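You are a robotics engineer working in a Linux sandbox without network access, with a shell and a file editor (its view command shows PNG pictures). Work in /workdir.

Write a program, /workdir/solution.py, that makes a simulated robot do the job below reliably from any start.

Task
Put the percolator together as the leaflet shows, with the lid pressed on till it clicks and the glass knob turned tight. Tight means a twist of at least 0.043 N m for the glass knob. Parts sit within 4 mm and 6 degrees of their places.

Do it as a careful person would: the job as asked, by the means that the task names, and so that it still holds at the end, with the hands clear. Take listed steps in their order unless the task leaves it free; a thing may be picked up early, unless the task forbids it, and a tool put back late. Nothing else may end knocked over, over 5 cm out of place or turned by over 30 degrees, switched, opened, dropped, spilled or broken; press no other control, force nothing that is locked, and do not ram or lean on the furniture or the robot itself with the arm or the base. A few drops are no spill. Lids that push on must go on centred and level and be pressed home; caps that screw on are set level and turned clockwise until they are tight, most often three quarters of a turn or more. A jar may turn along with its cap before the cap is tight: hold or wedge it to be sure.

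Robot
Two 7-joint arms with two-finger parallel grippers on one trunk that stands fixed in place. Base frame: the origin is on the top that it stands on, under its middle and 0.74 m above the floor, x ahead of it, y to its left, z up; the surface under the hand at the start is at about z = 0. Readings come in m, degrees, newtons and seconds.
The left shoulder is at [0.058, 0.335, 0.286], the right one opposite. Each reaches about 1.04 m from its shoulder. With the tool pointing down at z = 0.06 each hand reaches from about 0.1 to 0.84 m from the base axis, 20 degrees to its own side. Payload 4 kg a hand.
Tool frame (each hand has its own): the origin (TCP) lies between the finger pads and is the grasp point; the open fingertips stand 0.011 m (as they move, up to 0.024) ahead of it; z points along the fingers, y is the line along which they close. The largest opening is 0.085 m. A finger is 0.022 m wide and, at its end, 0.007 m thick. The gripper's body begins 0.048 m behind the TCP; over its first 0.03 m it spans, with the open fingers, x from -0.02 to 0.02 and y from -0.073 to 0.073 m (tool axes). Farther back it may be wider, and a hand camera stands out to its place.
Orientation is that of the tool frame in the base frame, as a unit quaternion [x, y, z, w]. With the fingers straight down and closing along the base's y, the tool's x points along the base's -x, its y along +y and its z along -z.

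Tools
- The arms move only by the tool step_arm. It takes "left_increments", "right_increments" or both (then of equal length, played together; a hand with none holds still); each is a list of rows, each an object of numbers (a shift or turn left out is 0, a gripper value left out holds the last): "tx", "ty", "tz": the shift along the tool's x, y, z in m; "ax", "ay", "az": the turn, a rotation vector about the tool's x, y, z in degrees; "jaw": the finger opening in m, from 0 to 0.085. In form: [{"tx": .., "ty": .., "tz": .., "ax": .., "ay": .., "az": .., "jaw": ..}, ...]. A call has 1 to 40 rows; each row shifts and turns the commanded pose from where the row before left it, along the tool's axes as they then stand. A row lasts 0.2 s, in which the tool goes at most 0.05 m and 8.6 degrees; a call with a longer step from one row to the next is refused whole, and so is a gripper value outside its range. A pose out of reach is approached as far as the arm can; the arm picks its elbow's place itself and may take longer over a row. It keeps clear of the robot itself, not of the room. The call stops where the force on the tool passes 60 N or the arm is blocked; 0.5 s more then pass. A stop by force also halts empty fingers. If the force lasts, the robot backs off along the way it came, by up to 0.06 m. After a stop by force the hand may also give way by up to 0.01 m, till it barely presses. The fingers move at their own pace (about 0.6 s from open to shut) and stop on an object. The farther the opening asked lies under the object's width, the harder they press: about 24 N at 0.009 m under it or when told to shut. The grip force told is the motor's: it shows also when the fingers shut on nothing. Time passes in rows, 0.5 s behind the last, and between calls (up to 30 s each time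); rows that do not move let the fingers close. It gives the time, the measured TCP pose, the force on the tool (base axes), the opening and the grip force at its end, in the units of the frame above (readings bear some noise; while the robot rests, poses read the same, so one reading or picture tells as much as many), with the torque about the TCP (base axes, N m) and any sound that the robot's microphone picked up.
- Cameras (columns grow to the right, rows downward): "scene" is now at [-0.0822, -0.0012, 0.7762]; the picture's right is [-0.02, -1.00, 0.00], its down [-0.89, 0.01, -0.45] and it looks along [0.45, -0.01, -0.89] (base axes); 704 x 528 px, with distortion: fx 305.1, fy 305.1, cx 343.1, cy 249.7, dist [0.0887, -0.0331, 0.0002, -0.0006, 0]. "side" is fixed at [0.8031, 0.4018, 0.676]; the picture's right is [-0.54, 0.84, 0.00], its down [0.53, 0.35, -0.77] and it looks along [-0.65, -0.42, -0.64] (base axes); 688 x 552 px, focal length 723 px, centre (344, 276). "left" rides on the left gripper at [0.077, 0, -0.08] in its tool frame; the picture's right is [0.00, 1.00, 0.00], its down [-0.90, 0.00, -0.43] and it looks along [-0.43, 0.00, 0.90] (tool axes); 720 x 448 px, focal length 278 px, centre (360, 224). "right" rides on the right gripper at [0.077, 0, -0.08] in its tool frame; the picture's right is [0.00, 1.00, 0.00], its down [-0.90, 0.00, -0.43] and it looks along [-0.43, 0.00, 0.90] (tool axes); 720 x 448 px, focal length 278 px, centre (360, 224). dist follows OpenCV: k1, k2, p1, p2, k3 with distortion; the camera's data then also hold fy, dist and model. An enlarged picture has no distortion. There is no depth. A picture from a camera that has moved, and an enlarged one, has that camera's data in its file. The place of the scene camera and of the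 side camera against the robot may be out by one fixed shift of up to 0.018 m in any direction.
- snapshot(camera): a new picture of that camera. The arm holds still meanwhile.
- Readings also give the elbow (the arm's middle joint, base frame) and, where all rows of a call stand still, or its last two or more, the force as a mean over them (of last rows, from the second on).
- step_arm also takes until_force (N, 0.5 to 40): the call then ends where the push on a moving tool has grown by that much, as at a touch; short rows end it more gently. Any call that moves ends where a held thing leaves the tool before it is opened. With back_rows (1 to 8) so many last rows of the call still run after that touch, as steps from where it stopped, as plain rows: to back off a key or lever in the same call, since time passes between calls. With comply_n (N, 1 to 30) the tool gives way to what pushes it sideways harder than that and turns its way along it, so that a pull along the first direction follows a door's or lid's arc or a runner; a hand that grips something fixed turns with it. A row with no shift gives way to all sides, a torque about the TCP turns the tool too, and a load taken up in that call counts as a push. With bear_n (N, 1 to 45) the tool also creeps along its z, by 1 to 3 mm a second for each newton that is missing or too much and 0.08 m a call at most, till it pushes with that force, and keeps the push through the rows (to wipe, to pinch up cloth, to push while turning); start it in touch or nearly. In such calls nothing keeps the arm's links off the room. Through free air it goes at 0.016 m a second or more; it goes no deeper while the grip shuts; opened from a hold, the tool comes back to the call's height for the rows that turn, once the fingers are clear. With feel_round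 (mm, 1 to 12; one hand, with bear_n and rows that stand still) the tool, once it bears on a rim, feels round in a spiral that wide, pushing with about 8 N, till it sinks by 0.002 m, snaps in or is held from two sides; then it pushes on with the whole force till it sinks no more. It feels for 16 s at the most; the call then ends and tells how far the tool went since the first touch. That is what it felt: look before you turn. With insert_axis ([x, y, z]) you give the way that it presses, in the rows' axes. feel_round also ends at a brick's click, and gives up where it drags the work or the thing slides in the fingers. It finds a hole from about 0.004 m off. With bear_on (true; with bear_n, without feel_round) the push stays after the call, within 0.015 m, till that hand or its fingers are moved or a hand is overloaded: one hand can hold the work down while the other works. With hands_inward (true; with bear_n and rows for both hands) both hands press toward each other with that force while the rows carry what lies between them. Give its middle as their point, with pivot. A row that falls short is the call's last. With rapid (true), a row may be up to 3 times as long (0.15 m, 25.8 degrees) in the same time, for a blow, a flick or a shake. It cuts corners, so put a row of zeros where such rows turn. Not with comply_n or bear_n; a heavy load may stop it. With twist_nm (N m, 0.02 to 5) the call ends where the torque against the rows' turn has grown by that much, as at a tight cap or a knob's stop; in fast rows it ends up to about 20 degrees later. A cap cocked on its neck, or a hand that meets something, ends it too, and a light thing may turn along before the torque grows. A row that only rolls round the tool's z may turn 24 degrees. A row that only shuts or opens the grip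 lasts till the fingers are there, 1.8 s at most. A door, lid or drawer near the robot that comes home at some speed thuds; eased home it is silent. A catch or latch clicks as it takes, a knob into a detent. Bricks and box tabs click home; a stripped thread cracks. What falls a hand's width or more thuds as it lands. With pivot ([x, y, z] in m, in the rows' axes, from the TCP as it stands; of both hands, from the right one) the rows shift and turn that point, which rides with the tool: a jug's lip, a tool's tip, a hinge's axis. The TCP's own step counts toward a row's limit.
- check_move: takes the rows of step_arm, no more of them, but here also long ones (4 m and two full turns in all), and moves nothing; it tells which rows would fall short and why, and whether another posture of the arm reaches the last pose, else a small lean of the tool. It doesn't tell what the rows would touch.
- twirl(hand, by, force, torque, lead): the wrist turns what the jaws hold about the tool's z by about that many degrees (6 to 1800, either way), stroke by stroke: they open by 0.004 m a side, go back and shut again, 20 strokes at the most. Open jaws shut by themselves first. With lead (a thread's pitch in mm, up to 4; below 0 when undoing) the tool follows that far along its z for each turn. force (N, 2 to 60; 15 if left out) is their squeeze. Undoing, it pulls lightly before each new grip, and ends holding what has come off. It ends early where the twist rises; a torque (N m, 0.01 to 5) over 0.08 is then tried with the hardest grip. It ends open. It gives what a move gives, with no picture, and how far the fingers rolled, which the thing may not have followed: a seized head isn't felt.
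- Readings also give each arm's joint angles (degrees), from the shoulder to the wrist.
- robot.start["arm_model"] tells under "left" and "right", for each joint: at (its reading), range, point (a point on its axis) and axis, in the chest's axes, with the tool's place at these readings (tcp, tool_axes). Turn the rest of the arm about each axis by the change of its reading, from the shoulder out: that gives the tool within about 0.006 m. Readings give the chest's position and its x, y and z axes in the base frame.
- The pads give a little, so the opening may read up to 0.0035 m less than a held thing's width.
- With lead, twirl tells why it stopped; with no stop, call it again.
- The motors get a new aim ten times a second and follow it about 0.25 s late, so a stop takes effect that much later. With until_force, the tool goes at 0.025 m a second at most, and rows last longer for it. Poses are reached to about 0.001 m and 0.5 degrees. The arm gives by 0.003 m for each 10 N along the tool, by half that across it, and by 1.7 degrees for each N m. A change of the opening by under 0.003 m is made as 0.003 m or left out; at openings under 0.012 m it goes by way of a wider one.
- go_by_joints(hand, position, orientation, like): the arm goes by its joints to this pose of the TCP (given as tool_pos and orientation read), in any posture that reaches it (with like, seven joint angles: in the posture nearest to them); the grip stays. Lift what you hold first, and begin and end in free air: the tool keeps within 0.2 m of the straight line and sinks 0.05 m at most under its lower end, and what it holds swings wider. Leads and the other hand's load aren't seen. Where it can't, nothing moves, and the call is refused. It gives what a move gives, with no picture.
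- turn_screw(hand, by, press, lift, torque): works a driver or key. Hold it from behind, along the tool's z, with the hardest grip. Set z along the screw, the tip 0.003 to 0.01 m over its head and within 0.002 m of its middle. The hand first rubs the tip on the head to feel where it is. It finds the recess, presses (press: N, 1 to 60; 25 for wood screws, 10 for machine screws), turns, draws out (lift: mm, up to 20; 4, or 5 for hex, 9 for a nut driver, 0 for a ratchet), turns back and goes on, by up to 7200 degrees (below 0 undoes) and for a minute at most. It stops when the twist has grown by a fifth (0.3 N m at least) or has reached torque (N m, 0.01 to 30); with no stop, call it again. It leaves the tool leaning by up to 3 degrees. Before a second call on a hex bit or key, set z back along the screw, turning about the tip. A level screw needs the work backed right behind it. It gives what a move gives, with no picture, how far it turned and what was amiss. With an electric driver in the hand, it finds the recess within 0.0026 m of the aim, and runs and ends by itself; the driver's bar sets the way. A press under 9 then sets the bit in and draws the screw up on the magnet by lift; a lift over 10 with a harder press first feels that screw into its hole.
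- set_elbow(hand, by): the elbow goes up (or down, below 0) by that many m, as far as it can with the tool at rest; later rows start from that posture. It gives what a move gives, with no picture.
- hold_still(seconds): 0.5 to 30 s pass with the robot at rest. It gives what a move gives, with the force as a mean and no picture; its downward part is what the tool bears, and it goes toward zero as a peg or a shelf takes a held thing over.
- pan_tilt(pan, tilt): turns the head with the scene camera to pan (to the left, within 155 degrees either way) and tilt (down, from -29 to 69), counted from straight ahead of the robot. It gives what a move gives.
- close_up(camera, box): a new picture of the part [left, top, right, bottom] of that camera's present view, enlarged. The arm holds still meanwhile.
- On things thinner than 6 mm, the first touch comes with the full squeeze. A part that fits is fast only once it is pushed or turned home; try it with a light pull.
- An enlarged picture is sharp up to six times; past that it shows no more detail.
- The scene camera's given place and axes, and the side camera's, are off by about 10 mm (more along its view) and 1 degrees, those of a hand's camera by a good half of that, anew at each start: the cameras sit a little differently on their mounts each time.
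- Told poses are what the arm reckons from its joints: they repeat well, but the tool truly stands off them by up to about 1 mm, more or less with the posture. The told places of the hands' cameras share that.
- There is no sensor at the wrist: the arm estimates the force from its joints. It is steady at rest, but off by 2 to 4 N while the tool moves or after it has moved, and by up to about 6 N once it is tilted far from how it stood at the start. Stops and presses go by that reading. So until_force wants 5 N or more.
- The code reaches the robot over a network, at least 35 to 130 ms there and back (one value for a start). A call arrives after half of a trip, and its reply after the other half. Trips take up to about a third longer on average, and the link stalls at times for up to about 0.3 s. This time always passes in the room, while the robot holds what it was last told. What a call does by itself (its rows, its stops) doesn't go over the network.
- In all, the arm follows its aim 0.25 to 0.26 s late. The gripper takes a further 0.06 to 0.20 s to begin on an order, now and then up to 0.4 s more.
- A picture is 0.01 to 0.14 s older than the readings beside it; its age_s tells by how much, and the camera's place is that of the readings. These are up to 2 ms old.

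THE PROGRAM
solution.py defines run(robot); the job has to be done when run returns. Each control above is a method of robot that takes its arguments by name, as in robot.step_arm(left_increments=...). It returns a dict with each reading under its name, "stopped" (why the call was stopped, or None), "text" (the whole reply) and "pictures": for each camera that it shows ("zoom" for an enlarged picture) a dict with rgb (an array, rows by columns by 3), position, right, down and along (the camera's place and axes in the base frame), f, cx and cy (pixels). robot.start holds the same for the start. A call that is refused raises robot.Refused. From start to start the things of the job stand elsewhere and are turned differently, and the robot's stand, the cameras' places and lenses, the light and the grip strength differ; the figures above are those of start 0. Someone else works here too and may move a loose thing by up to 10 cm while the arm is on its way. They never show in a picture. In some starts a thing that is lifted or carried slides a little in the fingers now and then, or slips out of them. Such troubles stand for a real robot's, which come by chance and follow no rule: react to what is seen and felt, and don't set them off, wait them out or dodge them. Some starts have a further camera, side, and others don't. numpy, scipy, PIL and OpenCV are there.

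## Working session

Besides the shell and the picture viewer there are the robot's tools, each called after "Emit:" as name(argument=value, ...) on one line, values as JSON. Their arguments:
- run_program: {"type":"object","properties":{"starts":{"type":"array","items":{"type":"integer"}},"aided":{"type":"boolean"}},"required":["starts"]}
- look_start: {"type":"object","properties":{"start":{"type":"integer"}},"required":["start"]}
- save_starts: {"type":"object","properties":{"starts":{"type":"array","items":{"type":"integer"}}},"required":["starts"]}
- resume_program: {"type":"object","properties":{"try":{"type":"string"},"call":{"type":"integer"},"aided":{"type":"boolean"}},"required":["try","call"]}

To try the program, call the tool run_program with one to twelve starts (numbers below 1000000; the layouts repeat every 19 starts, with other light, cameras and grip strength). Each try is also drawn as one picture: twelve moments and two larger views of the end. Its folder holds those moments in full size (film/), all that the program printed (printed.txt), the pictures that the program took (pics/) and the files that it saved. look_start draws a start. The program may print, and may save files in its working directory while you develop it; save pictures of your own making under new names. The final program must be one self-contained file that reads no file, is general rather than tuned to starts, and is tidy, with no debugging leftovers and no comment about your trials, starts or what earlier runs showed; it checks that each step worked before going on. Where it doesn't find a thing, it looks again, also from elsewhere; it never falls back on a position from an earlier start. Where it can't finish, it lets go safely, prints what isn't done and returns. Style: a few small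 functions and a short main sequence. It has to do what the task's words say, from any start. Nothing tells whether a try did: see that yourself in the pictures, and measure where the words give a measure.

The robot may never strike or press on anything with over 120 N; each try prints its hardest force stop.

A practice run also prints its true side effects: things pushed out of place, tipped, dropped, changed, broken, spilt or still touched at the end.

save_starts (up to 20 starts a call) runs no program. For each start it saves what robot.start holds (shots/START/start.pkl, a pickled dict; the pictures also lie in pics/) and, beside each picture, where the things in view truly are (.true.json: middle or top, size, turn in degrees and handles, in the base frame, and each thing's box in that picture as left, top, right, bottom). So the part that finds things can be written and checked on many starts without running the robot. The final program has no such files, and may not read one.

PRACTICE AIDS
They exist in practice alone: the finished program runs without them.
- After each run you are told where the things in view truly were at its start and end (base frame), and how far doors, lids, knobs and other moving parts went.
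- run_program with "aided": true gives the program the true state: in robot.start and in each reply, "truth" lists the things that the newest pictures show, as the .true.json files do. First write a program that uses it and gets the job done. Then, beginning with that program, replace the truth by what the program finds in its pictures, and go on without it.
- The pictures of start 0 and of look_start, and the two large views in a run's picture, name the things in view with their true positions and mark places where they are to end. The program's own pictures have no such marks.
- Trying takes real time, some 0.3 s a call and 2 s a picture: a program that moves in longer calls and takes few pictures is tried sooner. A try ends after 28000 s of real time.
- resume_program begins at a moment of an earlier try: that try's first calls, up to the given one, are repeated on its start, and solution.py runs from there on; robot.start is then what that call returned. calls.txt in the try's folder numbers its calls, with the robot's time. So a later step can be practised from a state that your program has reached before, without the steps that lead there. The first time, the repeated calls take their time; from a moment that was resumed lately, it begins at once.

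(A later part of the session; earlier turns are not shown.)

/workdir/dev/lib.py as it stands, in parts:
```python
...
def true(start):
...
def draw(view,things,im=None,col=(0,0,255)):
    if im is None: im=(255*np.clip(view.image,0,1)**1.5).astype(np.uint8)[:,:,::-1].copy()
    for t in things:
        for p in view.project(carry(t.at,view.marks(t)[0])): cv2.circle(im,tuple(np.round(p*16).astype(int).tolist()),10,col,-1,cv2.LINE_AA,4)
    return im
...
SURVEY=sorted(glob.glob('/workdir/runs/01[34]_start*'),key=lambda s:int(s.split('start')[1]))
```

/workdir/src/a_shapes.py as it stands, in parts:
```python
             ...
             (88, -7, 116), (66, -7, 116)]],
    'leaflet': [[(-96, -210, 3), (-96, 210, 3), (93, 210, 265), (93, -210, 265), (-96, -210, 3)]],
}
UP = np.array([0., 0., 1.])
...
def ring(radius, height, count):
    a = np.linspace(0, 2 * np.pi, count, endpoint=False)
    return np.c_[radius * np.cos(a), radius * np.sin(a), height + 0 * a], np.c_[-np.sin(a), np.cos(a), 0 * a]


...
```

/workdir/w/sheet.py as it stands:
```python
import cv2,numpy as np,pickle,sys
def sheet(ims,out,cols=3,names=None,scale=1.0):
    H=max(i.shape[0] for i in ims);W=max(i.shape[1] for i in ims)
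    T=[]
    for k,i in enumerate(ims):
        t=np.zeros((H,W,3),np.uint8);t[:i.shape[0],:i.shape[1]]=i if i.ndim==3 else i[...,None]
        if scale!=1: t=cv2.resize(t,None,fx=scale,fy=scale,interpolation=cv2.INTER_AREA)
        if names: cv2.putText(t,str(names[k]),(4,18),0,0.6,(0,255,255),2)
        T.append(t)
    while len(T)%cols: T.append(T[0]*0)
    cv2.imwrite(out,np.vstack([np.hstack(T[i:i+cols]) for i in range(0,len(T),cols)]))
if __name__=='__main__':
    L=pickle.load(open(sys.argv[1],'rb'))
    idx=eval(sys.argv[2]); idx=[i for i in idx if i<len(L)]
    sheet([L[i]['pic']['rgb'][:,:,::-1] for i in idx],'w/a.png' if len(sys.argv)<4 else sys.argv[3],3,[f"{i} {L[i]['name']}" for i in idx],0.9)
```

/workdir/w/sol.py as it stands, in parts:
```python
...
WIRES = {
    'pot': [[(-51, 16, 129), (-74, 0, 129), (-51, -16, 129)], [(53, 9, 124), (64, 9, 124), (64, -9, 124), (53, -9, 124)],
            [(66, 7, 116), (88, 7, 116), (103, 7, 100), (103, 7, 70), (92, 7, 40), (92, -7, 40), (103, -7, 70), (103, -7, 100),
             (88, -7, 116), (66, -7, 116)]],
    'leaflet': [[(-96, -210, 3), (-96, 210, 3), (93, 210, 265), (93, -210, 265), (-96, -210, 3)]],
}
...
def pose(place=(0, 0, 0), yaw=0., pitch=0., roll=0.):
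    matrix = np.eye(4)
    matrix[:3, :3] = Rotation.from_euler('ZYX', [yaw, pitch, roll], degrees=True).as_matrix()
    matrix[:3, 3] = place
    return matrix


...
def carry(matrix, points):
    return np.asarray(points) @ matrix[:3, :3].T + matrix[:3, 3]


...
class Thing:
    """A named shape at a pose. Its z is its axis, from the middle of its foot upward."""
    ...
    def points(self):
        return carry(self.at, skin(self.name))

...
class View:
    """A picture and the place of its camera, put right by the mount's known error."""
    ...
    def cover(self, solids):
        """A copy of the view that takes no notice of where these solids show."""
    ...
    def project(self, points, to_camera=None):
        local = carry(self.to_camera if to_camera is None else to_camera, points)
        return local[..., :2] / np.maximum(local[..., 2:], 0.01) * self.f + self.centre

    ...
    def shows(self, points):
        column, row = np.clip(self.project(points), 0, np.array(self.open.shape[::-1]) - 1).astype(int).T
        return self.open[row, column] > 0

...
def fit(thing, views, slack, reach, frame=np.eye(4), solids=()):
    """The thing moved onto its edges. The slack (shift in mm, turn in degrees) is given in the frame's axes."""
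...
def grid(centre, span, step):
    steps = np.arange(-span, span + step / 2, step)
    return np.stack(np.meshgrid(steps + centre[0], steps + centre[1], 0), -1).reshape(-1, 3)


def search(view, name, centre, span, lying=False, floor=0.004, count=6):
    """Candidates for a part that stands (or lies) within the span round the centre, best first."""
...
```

View /workdir/w/a.png

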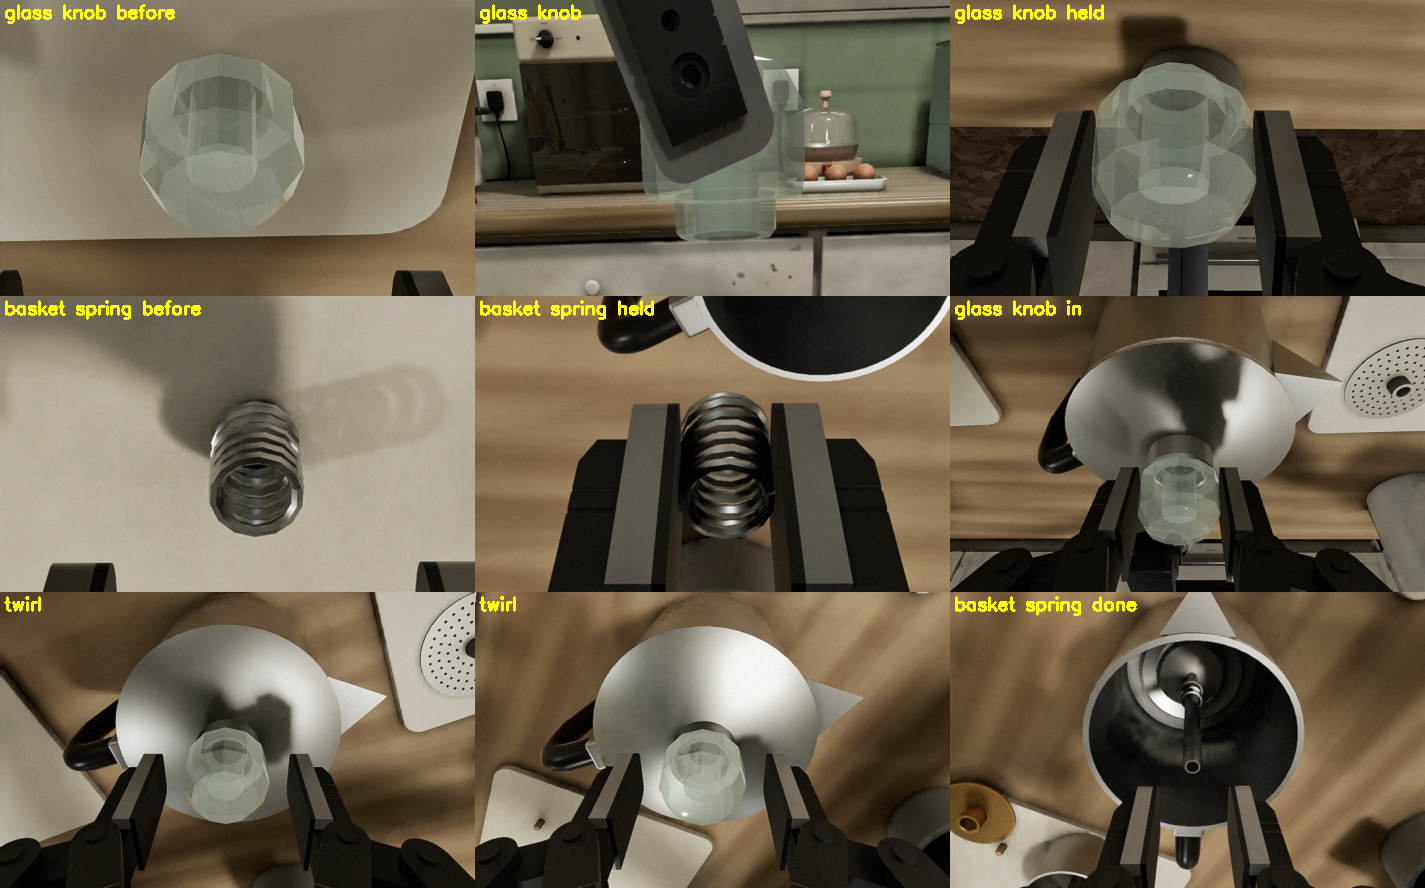

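```bash
cd /workdir/dev; export OMP_NUM_THREADS=1 OPENBLAS_NUM_THREADS=1; cat > t_leaf.py <<'E'
from lib import *
ims=[]
for s in (19,21,25,26):
    d=[x for x in SURVEY if x.endswith('start%d'%s)][0]; L=pickle.load(open(d+'/log.pkl','rb')); T=true(s)
    W=View(L[0]['pic']); t=T['leaflet']
    if s==19: print({k:v for k,v in t.items()}); print([x['name'] for x in json.load(open(glob.glob(f'/workdir/shots/{s}/pics/*scene.true.json')[0]))['things']])
    lf=Thing('leaflet',pose(t['c']*[1,1,0],t['yaw']+90))
    p=Thing('pot',pose(T['pot']['c']*[1,1,0],T['pot']['yaw']))
    ims.append(draw(W,[lf,p]))
sheet(ims,'../w/a.png',2)
E
python3 t_leaf.py
```

```text
{'name': 'percolator leaflet', 'centre': [0.558, 0.012, 0.133], 'size': [0.42, 0.193, 0.265], 'yaw': -91.0, 'tilt': 0, 'foot_top_z': [0.0, 0.265], 'box': [0, 190, 347, 429], 'c': array([0.558, 0.012, 0.133])}
['percolator pot', 'pump stem', 'basket spring', 'coffee basket', 'filter disc', 'spreader plate', 'percolator lid', 'glass knob', 'percolator parts board', 'percolator leaflet', 'percolator lid board']
```

View /workdir/w/a.png

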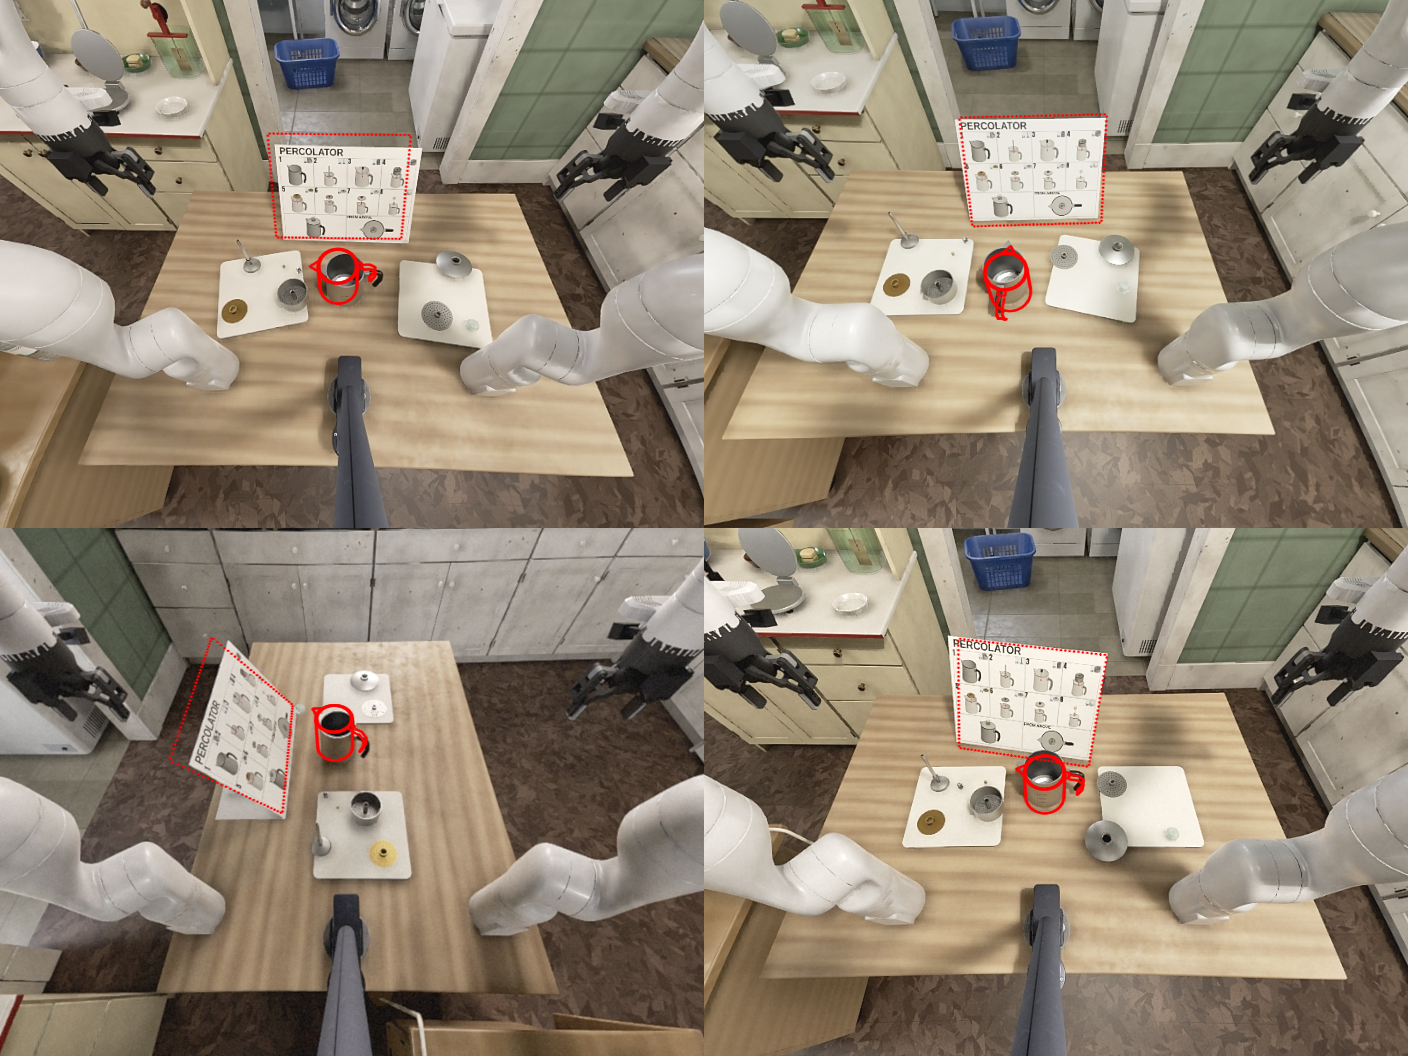

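```bash
cd /workdir/dev; export OMP_NUM_THREADS=1 OPENBLAS_NUM_THREADS=1; cat > t_leaf.py <<'E'
from lib import *
D={}
for d in SURVEY[:12]:
    s=int(d.split('start')[1]); L=pickle.load(open(d+'/log.pkl','rb')); D[s]=([View(l['pic']) for l in L[1:]],true(s))
for top in (10,20,30,40,55,70):
  for h in (258,265):
    WIRES['leaflet']=[[(-96, -210, 3), (-96, 210, 3), (top, 210, h), (top, -210, h), (-96, -210, 3)]]
    M=[];E=[]
    for s,(V,T) in D.items():
        t=T['leaflet']; lf=Thing('leaflet',pose(t['c']*[1,1,0],t['yaw']+90))
        f=fit(fit(lf,V,(20,20,10,1,1,3),0.03),V,(20,20,10,1,1,3),0.008); M.append(f.match); E.append(carry(inv(lf.at),f.foot))
    print(top,h,np.round(M,2),np.round(np.mean(M),3),(np.median(E,0)*1e3).round())
E
python3 t_leaf.py
```

```text
10 258 [0.66 0.81 0.67 0.69 0.85 0.7  0.49 0.48 0.26 0.54 0.8  0.41] 0.614 [-3.  4. -2.]
10 265 [0.45 0.77 0.77 0.61 0.8  0.66 0.52 0.33 0.45 0.68 0.74 0.41] 0.6 [ 3.  4. -6.]
20 258 [0.5  0.78 0.83 0.72 0.84 0.67 0.58 0.3  0.41 0.71 0.77 0.37] 0.622 [-2.  3. -2.]
20 265 [0.56 0.64 0.82 0.6  0.8  0.65 0.55 0.21 0.4  0.66 0.86 0.49] 0.604 [-2.  2. -0.]
30 258 [0.52 0.64 0.84 0.64 0.82 0.69 0.62 0.4  0.35 0.55 0.92 0.52] 0.626 [-3.  2. -1.]
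30 265 [0.56 0.68 0.86 0.51 0.67 0.67 0.65 0.48 0.39 0.6  0.99 0.6 ] 0.639 [-2.  3.  1.]
40 258 [0.55 0.66 0.94 0.6  0.77 0.68 0.72 0.5  0.57 0.52 0.99 0.63] 0.677 [-5.  4.  3.]
40 265 [0.71 0.8  0.95 0.64 0.9  0.7  0.73 0.51 0.46 0.52 0.99 0.56] 0.705 [-4.  3. -2.]
55 258 [0.73 0.93 0.93 0.77 0.89 0.69 0.94 0.5  0.59 0.58 0.99 0.57] 0.759 [-3.  5.  2.]
55 265 [0.52 0.99 0.92 0.86 0.95 0.71 0.96 0.45 0.6  0.7  0.99 0.7 ] 0.779 [-4.  5.  3.]
70 258 [0.54 0.95 0.92 0.79 0.94 0.68 0.71 0.42 0.5  0.73 0.99 0.55] 0.727 [-1.  4.  6.]
70 265 [0.33 0.93 0.92 0.8  0.93 0.68 0.77 0.77 0.48 0.86 0.99 0.69] 0.76 [3. 3. 4.]
```

```bash
cd /workdir/dev; export OMP_NUM_THREADS=1 OPENBLAS_NUM_THREADS=1; sed -i 's/(93, 210, 265), (93, -210, 265)/(57, 210, 265), (57, -210, 265)/' ../src/a_shapes.py
cat > t_cue.py <<'E'
from lib import *
from multiprocessing import Pool
def spots(view,name,centre,span,count=3):
    size=Thing(name,np.eye(4)).size
    n=int(2*span/0.001)+1
    places=(grid(centre,span,0.001)+UP*0.016).reshape(n,n,3)
    pixels=view.project(places).astype(np.float32)
    top,shown=cv2.remap(view.image,pixels,None,cv2.INTER_LINEAR),cv2.remap(view.open,pixels,None,cv2.INTER_NEAREST)
    if name=='knob': cue=np.log(top+0.05)@np.float32([-0.7,1,-0.3])
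    else:
        grey=top.mean(2); cue=abs(grey-cv2.GaussianBlur(grey,(0,0),1.5))
    s=size*300
    w=cv2.GaussianBlur(shown.astype(np.float32),(0,0),s)
    cue=cv2.GaussianBlur(cue*shown,(0,0),s)/(w+1e-6)
    low=np.where(w>0.5,cue,np.median(cue[w>0.5]) if (w>0.5).any() else 0)
    ringed=np.sort([np.roll(low,np.round(p[:2]).astype(int),(0,1)) for p in ring(1400*size,0,12)[0]],0)[-3]
    cue=(cue-ringed)*(w>0.7)
    peaks=(cue==cv2.dilate(cue,np.ones((25,25))))&(cue>0)
    return sorted(zip(cue[peaks],places[peaks]),key=lambda x:-x[0])[:count]
def one(d):
    s=int(d.split('start')[1]); L=pickle.load(open(d+'/log.pkl','rb')); T=true(s); out=f'{s%19:2d} '
    V=[View(l['pic']) for l in L[1:]]; C=[(x,y) for x in (.28,.68) for y in (.36,0,-.36)]
    t=T['leaflet']; lf=Thing('leaflet',pose(t['c']*[1,1,0],t['yaw']+90)); lf=fit(fit(lf,V,(20,20,10,1,1,3),0.03),V,(20,20,10,1,1,3),0.008); known=[lf]
    for name in 'pot basket lid filter spreader stem'.split():
        F=[]
        for v in V:
            v=v.cover(known)
            F+=[fit(t,[v],(5,5,15,2,2,10 if name=='pot' else 0),t.size/15) for t in search(v,name,T[name]['c'],0.05,False,count=2)]
        known.append(max(F,key=lambda t:t.match))
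    crops=[]
    for name in ('knob','spring'):
        t0=time.time(); F=[(a,p,v) for v,c in zip(V,C) for a,p in spots(v.cover(known),name,c,0.23)]
        F.sort(key=lambda x:-x[0]); ok=[norm(p[:2]-T[name]['c'][:2])<0.05 for a,p,v in F]
        out+=f'| {name} '+' '.join(f"{a*1e3:.0f}{'*' if o else ''}" for (a,p,v),o in list(zip(F,ok))[:6])+f' {time.time()-t0:.1f}s'
        for o in (True,False):
            a,p,v=([x for x,b in zip(F,ok) if b==o] or F)[0]
            crops.append(cv2.getRectSubPix((255*np.clip(v.image,0,1)**2).astype(np.uint8)[:,:,::-1].copy(),(72,72),tuple(v.project(p))))
    return out,np.vstack(crops)
if __name__=='__main__':
    B=[]
    with Pool(2) as p:
        for o,b in p.imap(one,SURVEY): print(o,flush=True); B.append(b)
    cv2.imwrite('../w/a.png',np.hstack(B))
E
python3 t_cue.py
```

```text
 0 | knob 69 66 26* 25 23 21 0.2s| spring 92* 78* 66 60 59* 57 0.2s
 1 | knob 65 64 32* 19 17 15 0.2s| spring 71* 70* 62 55 54 50 0.2s
 2 | knob 67 66 65 55 22* 22* 0.3s| spring 60* 58 50 48 47 46 0.3s
 3 | knob 63 60 28* 23 21 21 0.3s| spring 66* 66 58 55 41 38 0.3s
 4 | knob 72 37 36 32* 25 20 0.3s| spring 64* 53 48 40 39 36 0.2s
 5 | knob 61 61 58 21* 21* 21 0.3s| spring 70* 64* 63 56 51 48 0.2s
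 6 | knob 45* 44* 29 26 22 18 0.3s| spring 72 62 53* 48 41 40 0.3s
 7 | knob 27* 26 24 24 21 20 0.3s| spring 75* 67 61 59 55 52 0.3s
 8 | knob 75 75 64 30* 21 18 0.3s| spring 46* 44* 42 39 38* 35* 0.2s
 9 | knob 70 27* 22 20 18 17 0.2s| spring 75* 73 73* 72 70 53 0.3s
10 | knob 62 62 60 33* 24 14 0.2s| spring 81* 75* 43 43 38 37 0.2s
11 | knob 72 70 54 30* 19 18 0.2s| spring 126* 102 100* 95 60 55 0.2s
12 | knob 76 64 28* 22 19 18 0.2s| spring 84* 76 68 59 58 56 0.2s
13 | knob 71 67 43 27* 18 16 0.2s| spring 96* 63 56 52 47 46 0.2s
14 | knob 59 52 47 29* 20 19 0.2s| spring 73 68* 59 58 57 56 0.2s
15 | knob 63 29 29 28 27 24 0.2s| spring 83* 69 65 63 55 54 0.2s
16 | knob 68 28* 23 20 14 13 0.2s| spring 59* 52 51 50 47 47 0.2s
17 | knob 66 60 57 49 29* 20 0.2s| spring 81* 71* 48 44 42 40 0.2s
18 | knob 70 25* 24* 16 16 16 0.2s| spring 100* 56 49 48 46 46 0.2s
```

View /workdir/w/a.png

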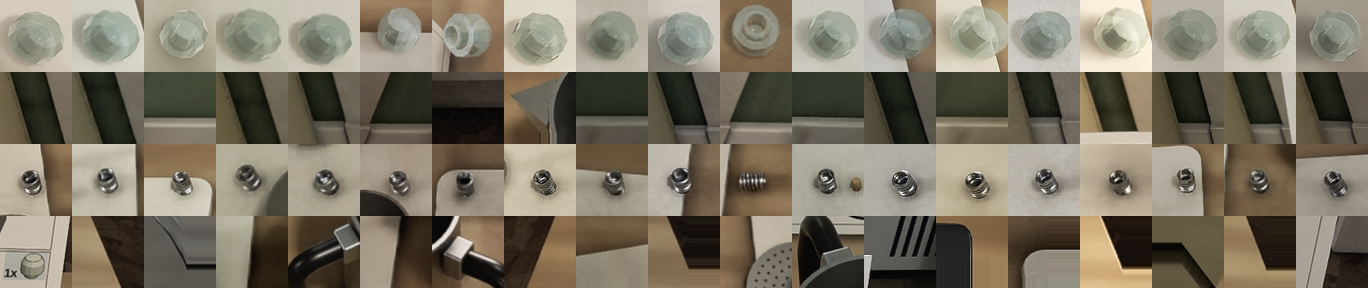

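```bash
cd /workdir/dev; export OMP_NUM_THREADS=1 OPENBLAS_NUM_THREADS=1; cat > t_h.py <<'E'
from lib import *
# rectify the handle's plane from scene tiles where the handle points sideways
ims=[]
for d in SURVEY:
    s=int(d.split('start')[1]); T=true(s); y=T['pot']['yaw']
    if abs(np.sin(np.radians(y)))<0.95 or len(ims)>=4: continue
    L=pickle.load(open(d+'/log.pkl','rb')); V=[View(l['pic']) for l in L[1:]]
    v=max(V,key=lambda v:v.shows(Thing('pot',pose(T['pot']['c']*[1,1,0],y)).points()).mean())
    p=max([fit(Thing('pot',pose(t.foot,y)),[v],(5,5,15,0,0,0),0.005) for t in search(v,'pot',T['pot']['c'],0.05,count=3)],key=lambda t:t.match)
    X,Z=np.meshgrid(np.arange(40,125,.25),np.arange(140,0,-.25))
    im=cv2.remap(v.image,v.project(carry(p.at,np.dstack([X,0*X,Z])/1000)).astype(np.float32),None,cv2.INTER_CUBIC)
    im=(255*np.clip(im,0,1)**1.5).astype(np.uint8)[:,:,::-1].copy()
    for x in range(40,125,20): cv2.line(im,((x-40)*4,0),((x-40)*4,560),(0,255,255),1); cv2.putText(im,str(x),((x-40)*4+2,555),0,.45,(0,0,255))
    for z in range(20,140,20): cv2.line(im,(0,(140-z)*4),(340,(140-z)*4),(0,255,255),1); cv2.putText(im,str(z),(305,(140-z)*4-2),0,.45,(0,0,255))
    ims.append(im); print(s,y,p.match)
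sheet(ims,'../w/a.png',4,None,.8)
E
python3 t_h.py
```

```text
19 -88.0 0.7283964322019615
20 96.0 0.7517578883074998
24 -97.0 0.722846659613673
26 -97.0 0.7689687448256218
```

View /workdir/w/a.png

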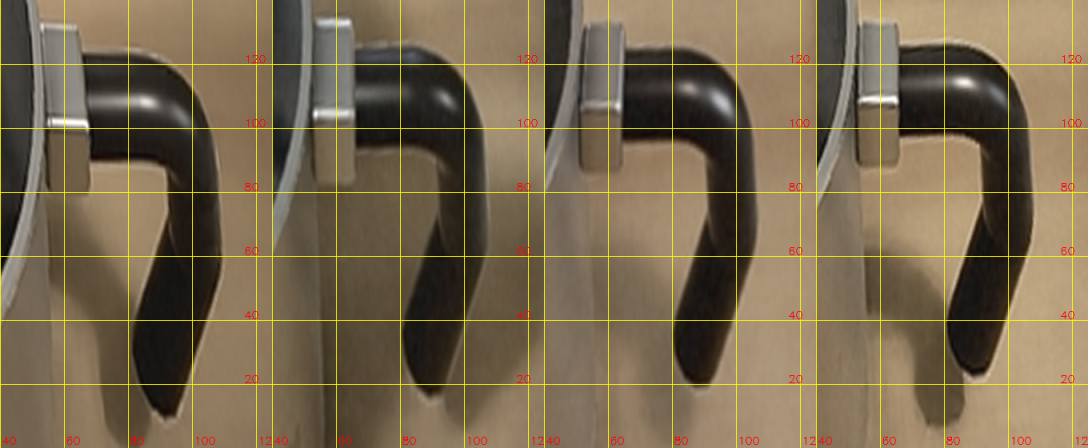

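```bash
cd /workdir; grep -h NOTE runs/00[89]_start4/printed.txt runs/01[012]_start4/printed.txt | cut -c1-260 | sed 's/[0-9.]\+/N/g' | sort | uniq -c | sort -rn | head -14; sed -n '/^def run/,$p' runs/012_start4/solution.py; tail -32 runs/012_start4/printed.txt | cut -c1-150
```

```text
     26    NOTE ['hardest press of base, trunk or arm so far: N N', 'stops so far: N']
      4    NOTE ['stopped in row N (right hand): the torque grew by the amount asked; the commanded pose is now the measured one']
      2    NOTE ["stopped in row N (right hand): the force on the tool changed by as much as was asked; the commanded pose now lies on the row's line, as far along as the tool got"]
      2    NOTE ["stopped in row N (left hand): the force on the tool changed by as much as was asked; the commanded pose now lies on the row's line, as far along as the tool got"]
      1    NOTE ['heard: thud', 'stopped in row N (left hand): the held thing left the tool; the commanded pose is now the measured one']
      1    NOTE ['heard: snap']
      1    NOTE ['hardest press of base, trunk or arm so far: N N', 'stops so far: N', 'stopped in row N (left hand): the arm was blocked (upper arm on something outside); the commanded pose is now the measured one']
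def run(robot):
    R=Arm(robot,'right')
    def show(tag):
        r=R.last; p,Q=R.pose()
        print(tag,r['t'],p[2],'yaw',round(np.degrees(np.arctan2(Q[1,0],Q[0,0])),1),r['right_ft_force'],r['right_moment'][2],r['right_gripper_width'],r['right_finger_force'],r['stopped'])
    def tr():
        T=truth(robot.snapshot(camera='right')); print('   ',[(k,T[k]['yaw']) for k in ('percolator pot','percolator lid','glass knob')],T['glass knob']['foot_top_z'])
    R.step([{'az':-20}]*6); show('back')
    R.jaw(0); show('shut')
    for f in (15,20,28):
        R.step([{}]*6,bear_n=f)
        for k in range(4):
            R.step([{'az':2.5}]*3,bear_n=f); show('turn%d'%f)
        tr()
    R.jaw(0.05); show('open'); tr()
back 323.1 0.1615 yaw 131.1 [-0.8, 1.3, 0.1] -0.07 0.0496 0.0 None
right jaw 0 0.0333 21.3 [-1.5, 0.9, 0.8]
shut 324.8 0.1618 yaw 130.8 [-1.5, 0.9, 0.8] -0.07 0.0333 21.3 None
turn15 327.7 0.1617 yaw 123.9 [-1.3, 0.9, 15.2] 0.14 0.0333 21.9 None
turn15 328.8 0.1617 yaw 116.2 [-0.9, -0.1, 14.3] 0.2 0.0333 21.8 None
turn15 330.0 0.1617 yaw 108.8 [0.1, -0.7, 14.5] 0.21 0.0333 21.7 None
turn15 331.1 0.1617 yaw 101.4 [-0.1, 0.9, 14.1] 0.24 0.0333 21.9 None
    [('percolator pot', 75.0), ('percolator lid', 0.0), ('glass knob', -147.0)] [0.141, 0.172]
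turn20 334.1 0.1617 yaw 93.9 [-3.1, 0.1, 19.1] 0.16 0.0333 21.1 None
turn20 335.3 0.1617 yaw 86.4 [-0.1, -0.8, 20.2] 0.2 0.0333 21.9 None
turn20 336.4 0.1616 yaw 78.9 [-2.1, 2.5, 21.1] 0.21 0.0333 22.0 None
turn20 337.6 0.1616 yaw 71.6 [-1.2, 3.2, 19.8] 0.18 0.0333 21.9 None
    [('percolator pot', 59.0), ('percolator lid', -28.0), ('glass knob', -175.0)] [0.141, 0.172]
turn28 340.6 0.1617 yaw 64.2 [-3.8, 0.8, 26.8] 0.21 0.0337 22.1 None
turn28 341.7 0.1616 yaw 56.7 [-3.4, 1.5, 26.8] 0.24 0.0337 22.0 None
turn28 342.9 0.1616 yaw 48.9 [-1.1, 1.1, 27.5] 0.28 0.0337 21.4 None
turn28 344.0 0.1616 yaw 41.5 [-3.7, -1.0, 26.6] 0.29 0.0337 21.7 None
    [('percolator pot', 54.0), ('percolator lid', -51.0), ('glass knob', 162.0)] [0.141, 0.172]
right jaw 0.05 0.05 0.0 [0.3, 0.9, -0.1]
open 345.9 0.1613 yaw 41.3 [0.3, 0.9, -0.1] 0.08 0.05 0.0 None
    [('percolator pot', 54.0), ('percolator lid', -51.0), ('glass knob', 162.0)] [0.141, 0.172]
```

```bash
cd /workdir; for r in 010 011; do sed -n '/^def run/,$p' runs/${r}_start4/solution.py | grep -v 'def show\|print\|p,Q\|def tr'; grep -v NOTE runs/${r}_start4/printed.txt | cut -c1-125 | tail -42; done
```

```text
def run(robot):
    R=Arm(robot,'right')
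    R.step([{'az':-20}]*7); show('back')
    R.jaw(0); show('shut')
    for k in range(6):
        R.step([{'az':10}]*5,bear_n=10,twist_nm=0.08); show('turn')
    tr()
    R.jaw(0.05); R.step([{'az':-20}]*7); R.jaw(0); show('shut'); R.step([{}]*5,bear_n=10);show('bear')
    for k in range(30):
        R.step([{'az':1.5}]*2,bear_n=10); show('turn')
        if k%3==2: tr()
        if abs(R.last['right_moment'][2])>0.15: break
    tr()
    R.step([{}]*3); show('rest')
    R.jaw(0.05); show('open'); tr()
    [('percolator pot', 118.0, [0.0, 0.129], [0.297, -0.025, 0.065]), ('percolator lid', 59.0, [0.121, 0.149], [0.305, -0.041
turn 208.4 [ 0.3052 -0.0402  0.1732] yaw 88.5 [-2.5, -2.9, 8.9] [0.04, 0.02, -0.09] 0.0337 21.3 None
turn 209.4 [ 0.3053 -0.0402  0.1731] yaw 86.0 [-2.7, -3.2, 11.6] [-0.06, 0.06, -0.03] 0.0337 21.7 None
turn 210.3 [ 0.3053 -0.0402  0.1731] yaw 82.9 [-1.6, -1.8, 9.3] [-0.12, 0.16, -0.05] 0.0337 21.6 None
    [('percolator pot', 118.0, [0.0, 0.129], [0.297, -0.025, 0.065]), ('percolator lid', 59.0, [0.121, 0.149], [0.305, -0.04,
turn 211.4 [ 0.3054 -0.0401  0.1731] yaw 79.7 [-3.1, -1.7, 9.7] [-0.09, -0.05, 0.01] 0.0337 21.5 None
turn 212.3 [ 0.3054 -0.04    0.1731] yaw 76.9 [-2.0, -1.8, 11.0] [-0.18, 0.15, 0.03] 0.0337 21.7 None
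turn 213.3 [ 0.3055 -0.04    0.173 ] yaw 73.7 [-2.9, -1.7, 7.1] [-0.1, -0.06, 0.04] 0.0337 22.4 None
    [('percolator pot', 118.0, [0.0, 0.129], [0.297, -0.025, 0.065]), ('percolator lid', 59.0, [0.121, 0.149], [0.305, -0.04,
turn 214.3 [ 0.3055 -0.04    0.173 ] yaw 71.0 [-3.1, -0.3, 8.7] [-0.01, -0.12, -0.04] 0.0337 22.0 None
turn 215.2 [ 0.3054 -0.04    0.1732] yaw 68.1 [-2.9, -0.7, 7.8] [-0.16, -0.32, 0.02] 0.0337 21.9 None
turn 216.2 [ 0.3054 -0.0401  0.1731] yaw 65.1 [-2.7, -0.7, 11.4] [-0.01, 0.09, 0.1] 0.0337 21.5 None
    [('percolator pot', 118.0, [0.0, 0.129], [0.297, -0.025, 0.065]), ('percolator lid', 59.0, [0.121, 0.149], [0.305, -0.04,
turn 217.2 [ 0.3055 -0.0401  0.1731] yaw 61.9 [-3.0, -0.1, 10.6] [-0.04, -0.03, 0.14] 0.0337 21.8 None
turn 218.2 [ 0.3056 -0.04    0.173 ] yaw 59.2 [-2.1, -2.3, 10.3] [0.08, 0.05, 0.04] 0.0337 21.7 None
turn 219.1 [ 0.3057 -0.04    0.173 ] yaw 56.0 [-2.2, -1.3, 9.4] [-0.23, -0.1, 0.08] 0.0337 22.2 None
    [('percolator pot', 118.0, [0.0, 0.129], [0.297, -0.025, 0.065]), ('percolator lid', 59.0, [0.121, 0.149], [0.305, -0.04,
turn 220.2 [ 0.3056 -0.04    0.1729] yaw 53.1 [-1.0, -0.1, 10.3] [-0.15, 0.04, 0.09] 0.0337 21.4 None
turn 221.1 [ 0.3056 -0.0399  0.1729] yaw 50.1 [-1.4, -0.3, 9.8] [0.05, 0.03, 0.05] 0.0337 21.8 None
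turn 222.1 [ 0.3056 -0.04    0.1729] yaw 46.8 [-0.5, -1.5, 10.0] [0.03, 0.06, 0.04] 0.0337 21.9 None
    [('percolator pot', 118.0, [0.0, 0.129], [0.297, -0.025, 0.065]), ('percolator lid', 59.0, [0.121, 0.149], [0.305, -0.04,
turn 223.1 [ 0.3058 -0.0399  0.1728] yaw 43.9 [-1.7, -2.9, 9.7] [0.19, -0.05, 0.0] 0.0337 21.8 None
turn 224.0 [ 0.3057 -0.04    0.1728] yaw 41.0 [-2.0, -0.6, 8.6] [-0.09, -0.1, -0.05] 0.0337 21.9 None
turn 225.0 [ 0.3057 -0.04    0.1728] yaw 38.0 [-2.6, -1.5, 9.2] [0.05, -0.15, 0.0] 0.0337 22.3 None
    [('percolator pot', 118.0, [0.0, 0.129], [0.297, -0.025, 0.065]), ('percolator lid', 59.0, [0.121, 0.149], [0.305, -0.04,
turn 226.1 [ 0.3058 -0.0399  0.1727] yaw 34.9 [-1.1, -0.8, 9.1] [0.01, -0.08, -0.02] 0.0337 21.7 None
turn 227.1 [ 0.3057 -0.0399  0.1724] yaw 31.8 [-2.5, -1.6, 9.9] [0.03, -0.21, 0.06] 0.0337 21.6 None
turn 228.0 [ 0.3058 -0.0399  0.1724] yaw 29.0 [-3.2, -1.0, 9.1] [-0.02, -0.36, 0.01] 0.0337 21.9 None
    [('percolator pot', 118.0, [0.0, 0.129], [0.297, -0.025, 0.065]), ('percolator lid', 59.0, [0.121, 0.149], [0.305, -0.04,
turn 229.1 [ 0.3058 -0.0398  0.1724] yaw 25.9 [-4.0, -2.2, 11.5] [0.04, -0.3, -0.06] 0.0337 22.1 None
turn 230.0 [ 0.3058 -0.0398  0.1723] yaw 22.8 [-1.3, -2.0, 12.3] [-0.17, 0.06, -0.02] 0.0337 22.0 None
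turn 231.0 [ 0.3059 -0.0399  0.1723] yaw 19.9 [-0.1, -1.6, 10.7] [-0.21, 0.13, 0.0] 0.0337 22.0 None
    [('percolator pot', 118.0, [0.0, 0.129], [0.297, -0.025, 0.065]), ('percolator lid', 59.0, [0.121, 0.149], [0.305, -0.04,
turn 232.0 [ 0.3058 -0.0399  0.1723] yaw 16.8 [-0.7, -1.9, 10.6] [-0.16, 0.08, 0.0] 0.0337 21.7 None
turn 233.0 [ 0.3059 -0.04    0.1722] yaw 13.7 [-1.6, -0.2, 10.6] [-0.21, 0.0, 0.07] 0.0337 21.9 None
turn 233.9 [ 0.3059 -0.0399  0.1722] yaw 10.7 [-2.2, -1.8, 7.9] [-0.1, -0.1, 0.07] 0.0337 21.5 None
    [('percolator pot', 118.0, [0.0, 0.129], [0.297, -0.025, 0.065]), ('percolator lid', 59.0, [0.121, 0.149], [0.305, -0.04,
    [('percolator pot', 118.0, [0.0, 0.129], [0.297, -0.025, 0.065]), ('percolator lid', 59.0, [0.121, 0.149], [0.305, -0.04,
rest 235.2 [ 0.3059 -0.0399  0.1722] yaw 10.7 [-2.1, -1.7, 7.9] [-0.09, -0.11, 0.06] 0.0337 21.8 None
right jaw 0.05 0.05 0.0 [-1.3, -0.8, 0.7]
open 237.3 [ 0.3061 -0.0398  0.1712] yaw 10.7 [-1.3, -0.8, 0.7] [0.15, -0.18, 0.09] 0.05 0.0 None
    [('percolator pot', 118.0, [0.0, 0.129], [0.297, -0.025, 0.065]), ('percolator lid', 59.0, [0.121, 0.149], [0.305, -0.04,
def run(robot):
    R=Arm(robot,'right')
    R.step([{'az':-20}]*6); show('back')
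    R.jaw(0); show('shut')
    R.step([{'az':10}]*4,bear_n=10); show('turn')
    tr()
    for k in range(16):
        R.step([{'az':2.5}]*2,bear_n=10); show('turn')
        tr()
    R.jaw(0.05); show('open'); tr()
turn 257.7 0.1665 yaw 70.9 [0.2, -2.1, 8.5] -0.02 0.0333 21.4 None
[-0.01, -0.02, -0.01, -0.02, -0.02] -0.016
    [('percolator pot', 118.0), ('percolator lid', 59.0), ('glass knob', -57.0)] {'name': 'glass knob', 'centre': [0.306, -0.
turn 262.5 0.1664 yaw 65.8 [-0.6, -3.3, 11.8] 0.1 0.0333 21.8 None
[0.11, 0.1, 0.1, 0.11, 0.11] 0.106
    [('percolator pot', 118.0), ('percolator lid', 59.0), ('glass knob', -63.0)] {'name': 'glass knob', 'centre': [0.306, -0.
turn 267.3 0.1663 yaw 61.0 [-0.7, -2.1, 11.4] 0.06 0.0333 22.0 None
[0.05, 0.05, 0.04, 0.05, 0.05] 0.048
    [('percolator pot', 118.0), ('percolator lid', 59.0), ('glass knob', -67.0)] {'name': 'glass knob', 'centre': [0.306, -0.
turn 272.2 0.1663 yaw 55.7 [0.5, 0.5, 9.3] 0.02 0.0333 22.2 None
[0.03, 0.02, 0.02, 0.02, 0.01] 0.02
    [('percolator pot', 118.0), ('percolator lid', 59.0), ('glass knob', -73.0)] {'name': 'glass knob', 'centre': [0.306, -0.
turn 277.0 0.1662 yaw 51.1 [-1.6, 0.8, 9.9] 0.08 0.0333 22.3 None
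[0.08, 0.08, 0.08, 0.07, 0.07] 0.076
    [('percolator pot', 118.0), ('percolator lid', 59.0), ('glass knob', -77.0)] {'name': 'glass knob', 'centre': [0.306, -0.
turn 281.7 0.1661 yaw 45.8 [0.1, 0.1, 9.1] 0.13 0.0333 22.0 None
[0.13, 0.12, 0.11, 0.1, 0.11] 0.114
    [('percolator pot', 118.0), ('percolator lid', 59.0), ('glass knob', -83.0)] {'name': 'glass knob', 'centre': [0.306, -0.
turn 286.5 0.1661 yaw 41.2 [-0.6, 1.8, 10.8] 0.18 0.0333 21.6 None
[0.17, 0.17, 0.16, 0.16, 0.16] 0.164
    [('percolator pot', 117.0), ('percolator lid', 59.0), ('glass knob', -87.0)] {'name': 'glass knob', 'centre': [0.306, -0.
turn 291.3 0.1661 yaw 36.3 [-1.0, -0.6, 11.8] 0.15 0.0333 22.2 None
[0.13, 0.12, 0.1, 0.09, 0.08] 0.104
    [('percolator pot', 114.0), ('percolator lid', 54.0), ('glass knob', -93.0)] {'name': 'glass knob', 'centre': [0.306, -0.
turn 296.1 0.1659 yaw 31.2 [-1.0, 1.2, 9.4] 0.11 0.0333 21.3 None
[0.07, 0.06, 0.05, 0.04, 0.04] 0.052
    [('percolator pot', 110.0), ('percolator lid', 49.0), ('glass knob', -98.0)] {'name': 'glass knob', 'centre': [0.306, -0.
turn 300.9 0.1659 yaw 26.4 [-0.4, 1.8, 9.1] 0.17 0.0333 21.3 None
[0.13, 0.17, 0.1, 0.1, 0.09] 0.118
    [('percolator pot', 106.0), ('percolator lid', 44.0), ('glass knob', -102.0)] {'name': 'glass knob', 'centre': [0.306, -0
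turn 305.7 0.1659 yaw 21.3 [-2.8, 1.2, 11.1] 0.32 0.0333 21.5 None
[0.22, 0.22, 0.2, 0.19, 0.19] 0.204
    [('percolator pot', 102.0), ('percolator lid', 40.0), ('glass knob', -107.0)] {'name': 'glass knob', 'centre': [0.306, -0
turn 310.5 0.1659 yaw 16.3 [-0.6, 2.2, 11.8] 0.25 0.0333 22.2 None
[0.2, 0.18, 0.19, 0.17, 0.17] 0.182
    [('percolator pot', 99.0), ('percolator lid', 35.0), ('glass knob', -112.0)] {'name': 'glass knob', 'centre': [0.306, -0.
turn 315.3 0.1659 yaw 11.3 [-0.8, 1.0, 9.0] 0.14 0.0333 21.8 None
[0.11, 0.11, 0.1, 0.1, 0.09] 0.102
    [('percolator pot', 95.0), ('percolator lid', 30.0), ('glass knob', -117.0)] {'name': 'glass knob', 'centre': [0.306, -0.
right jaw 0.05 0.0496 0.0 [-1.7, 0.6, 0.6]
open 320.7 0.1659 yaw 11.3 [-1.7, 0.6, 0.6] 0.0 0.0496 0.0 None
    [('percolator pot', 95.0), ('percolator lid', 30.0), ('glass knob', -117.0)] {'name': 'glass knob', 'centre': [0.305, -0.
```

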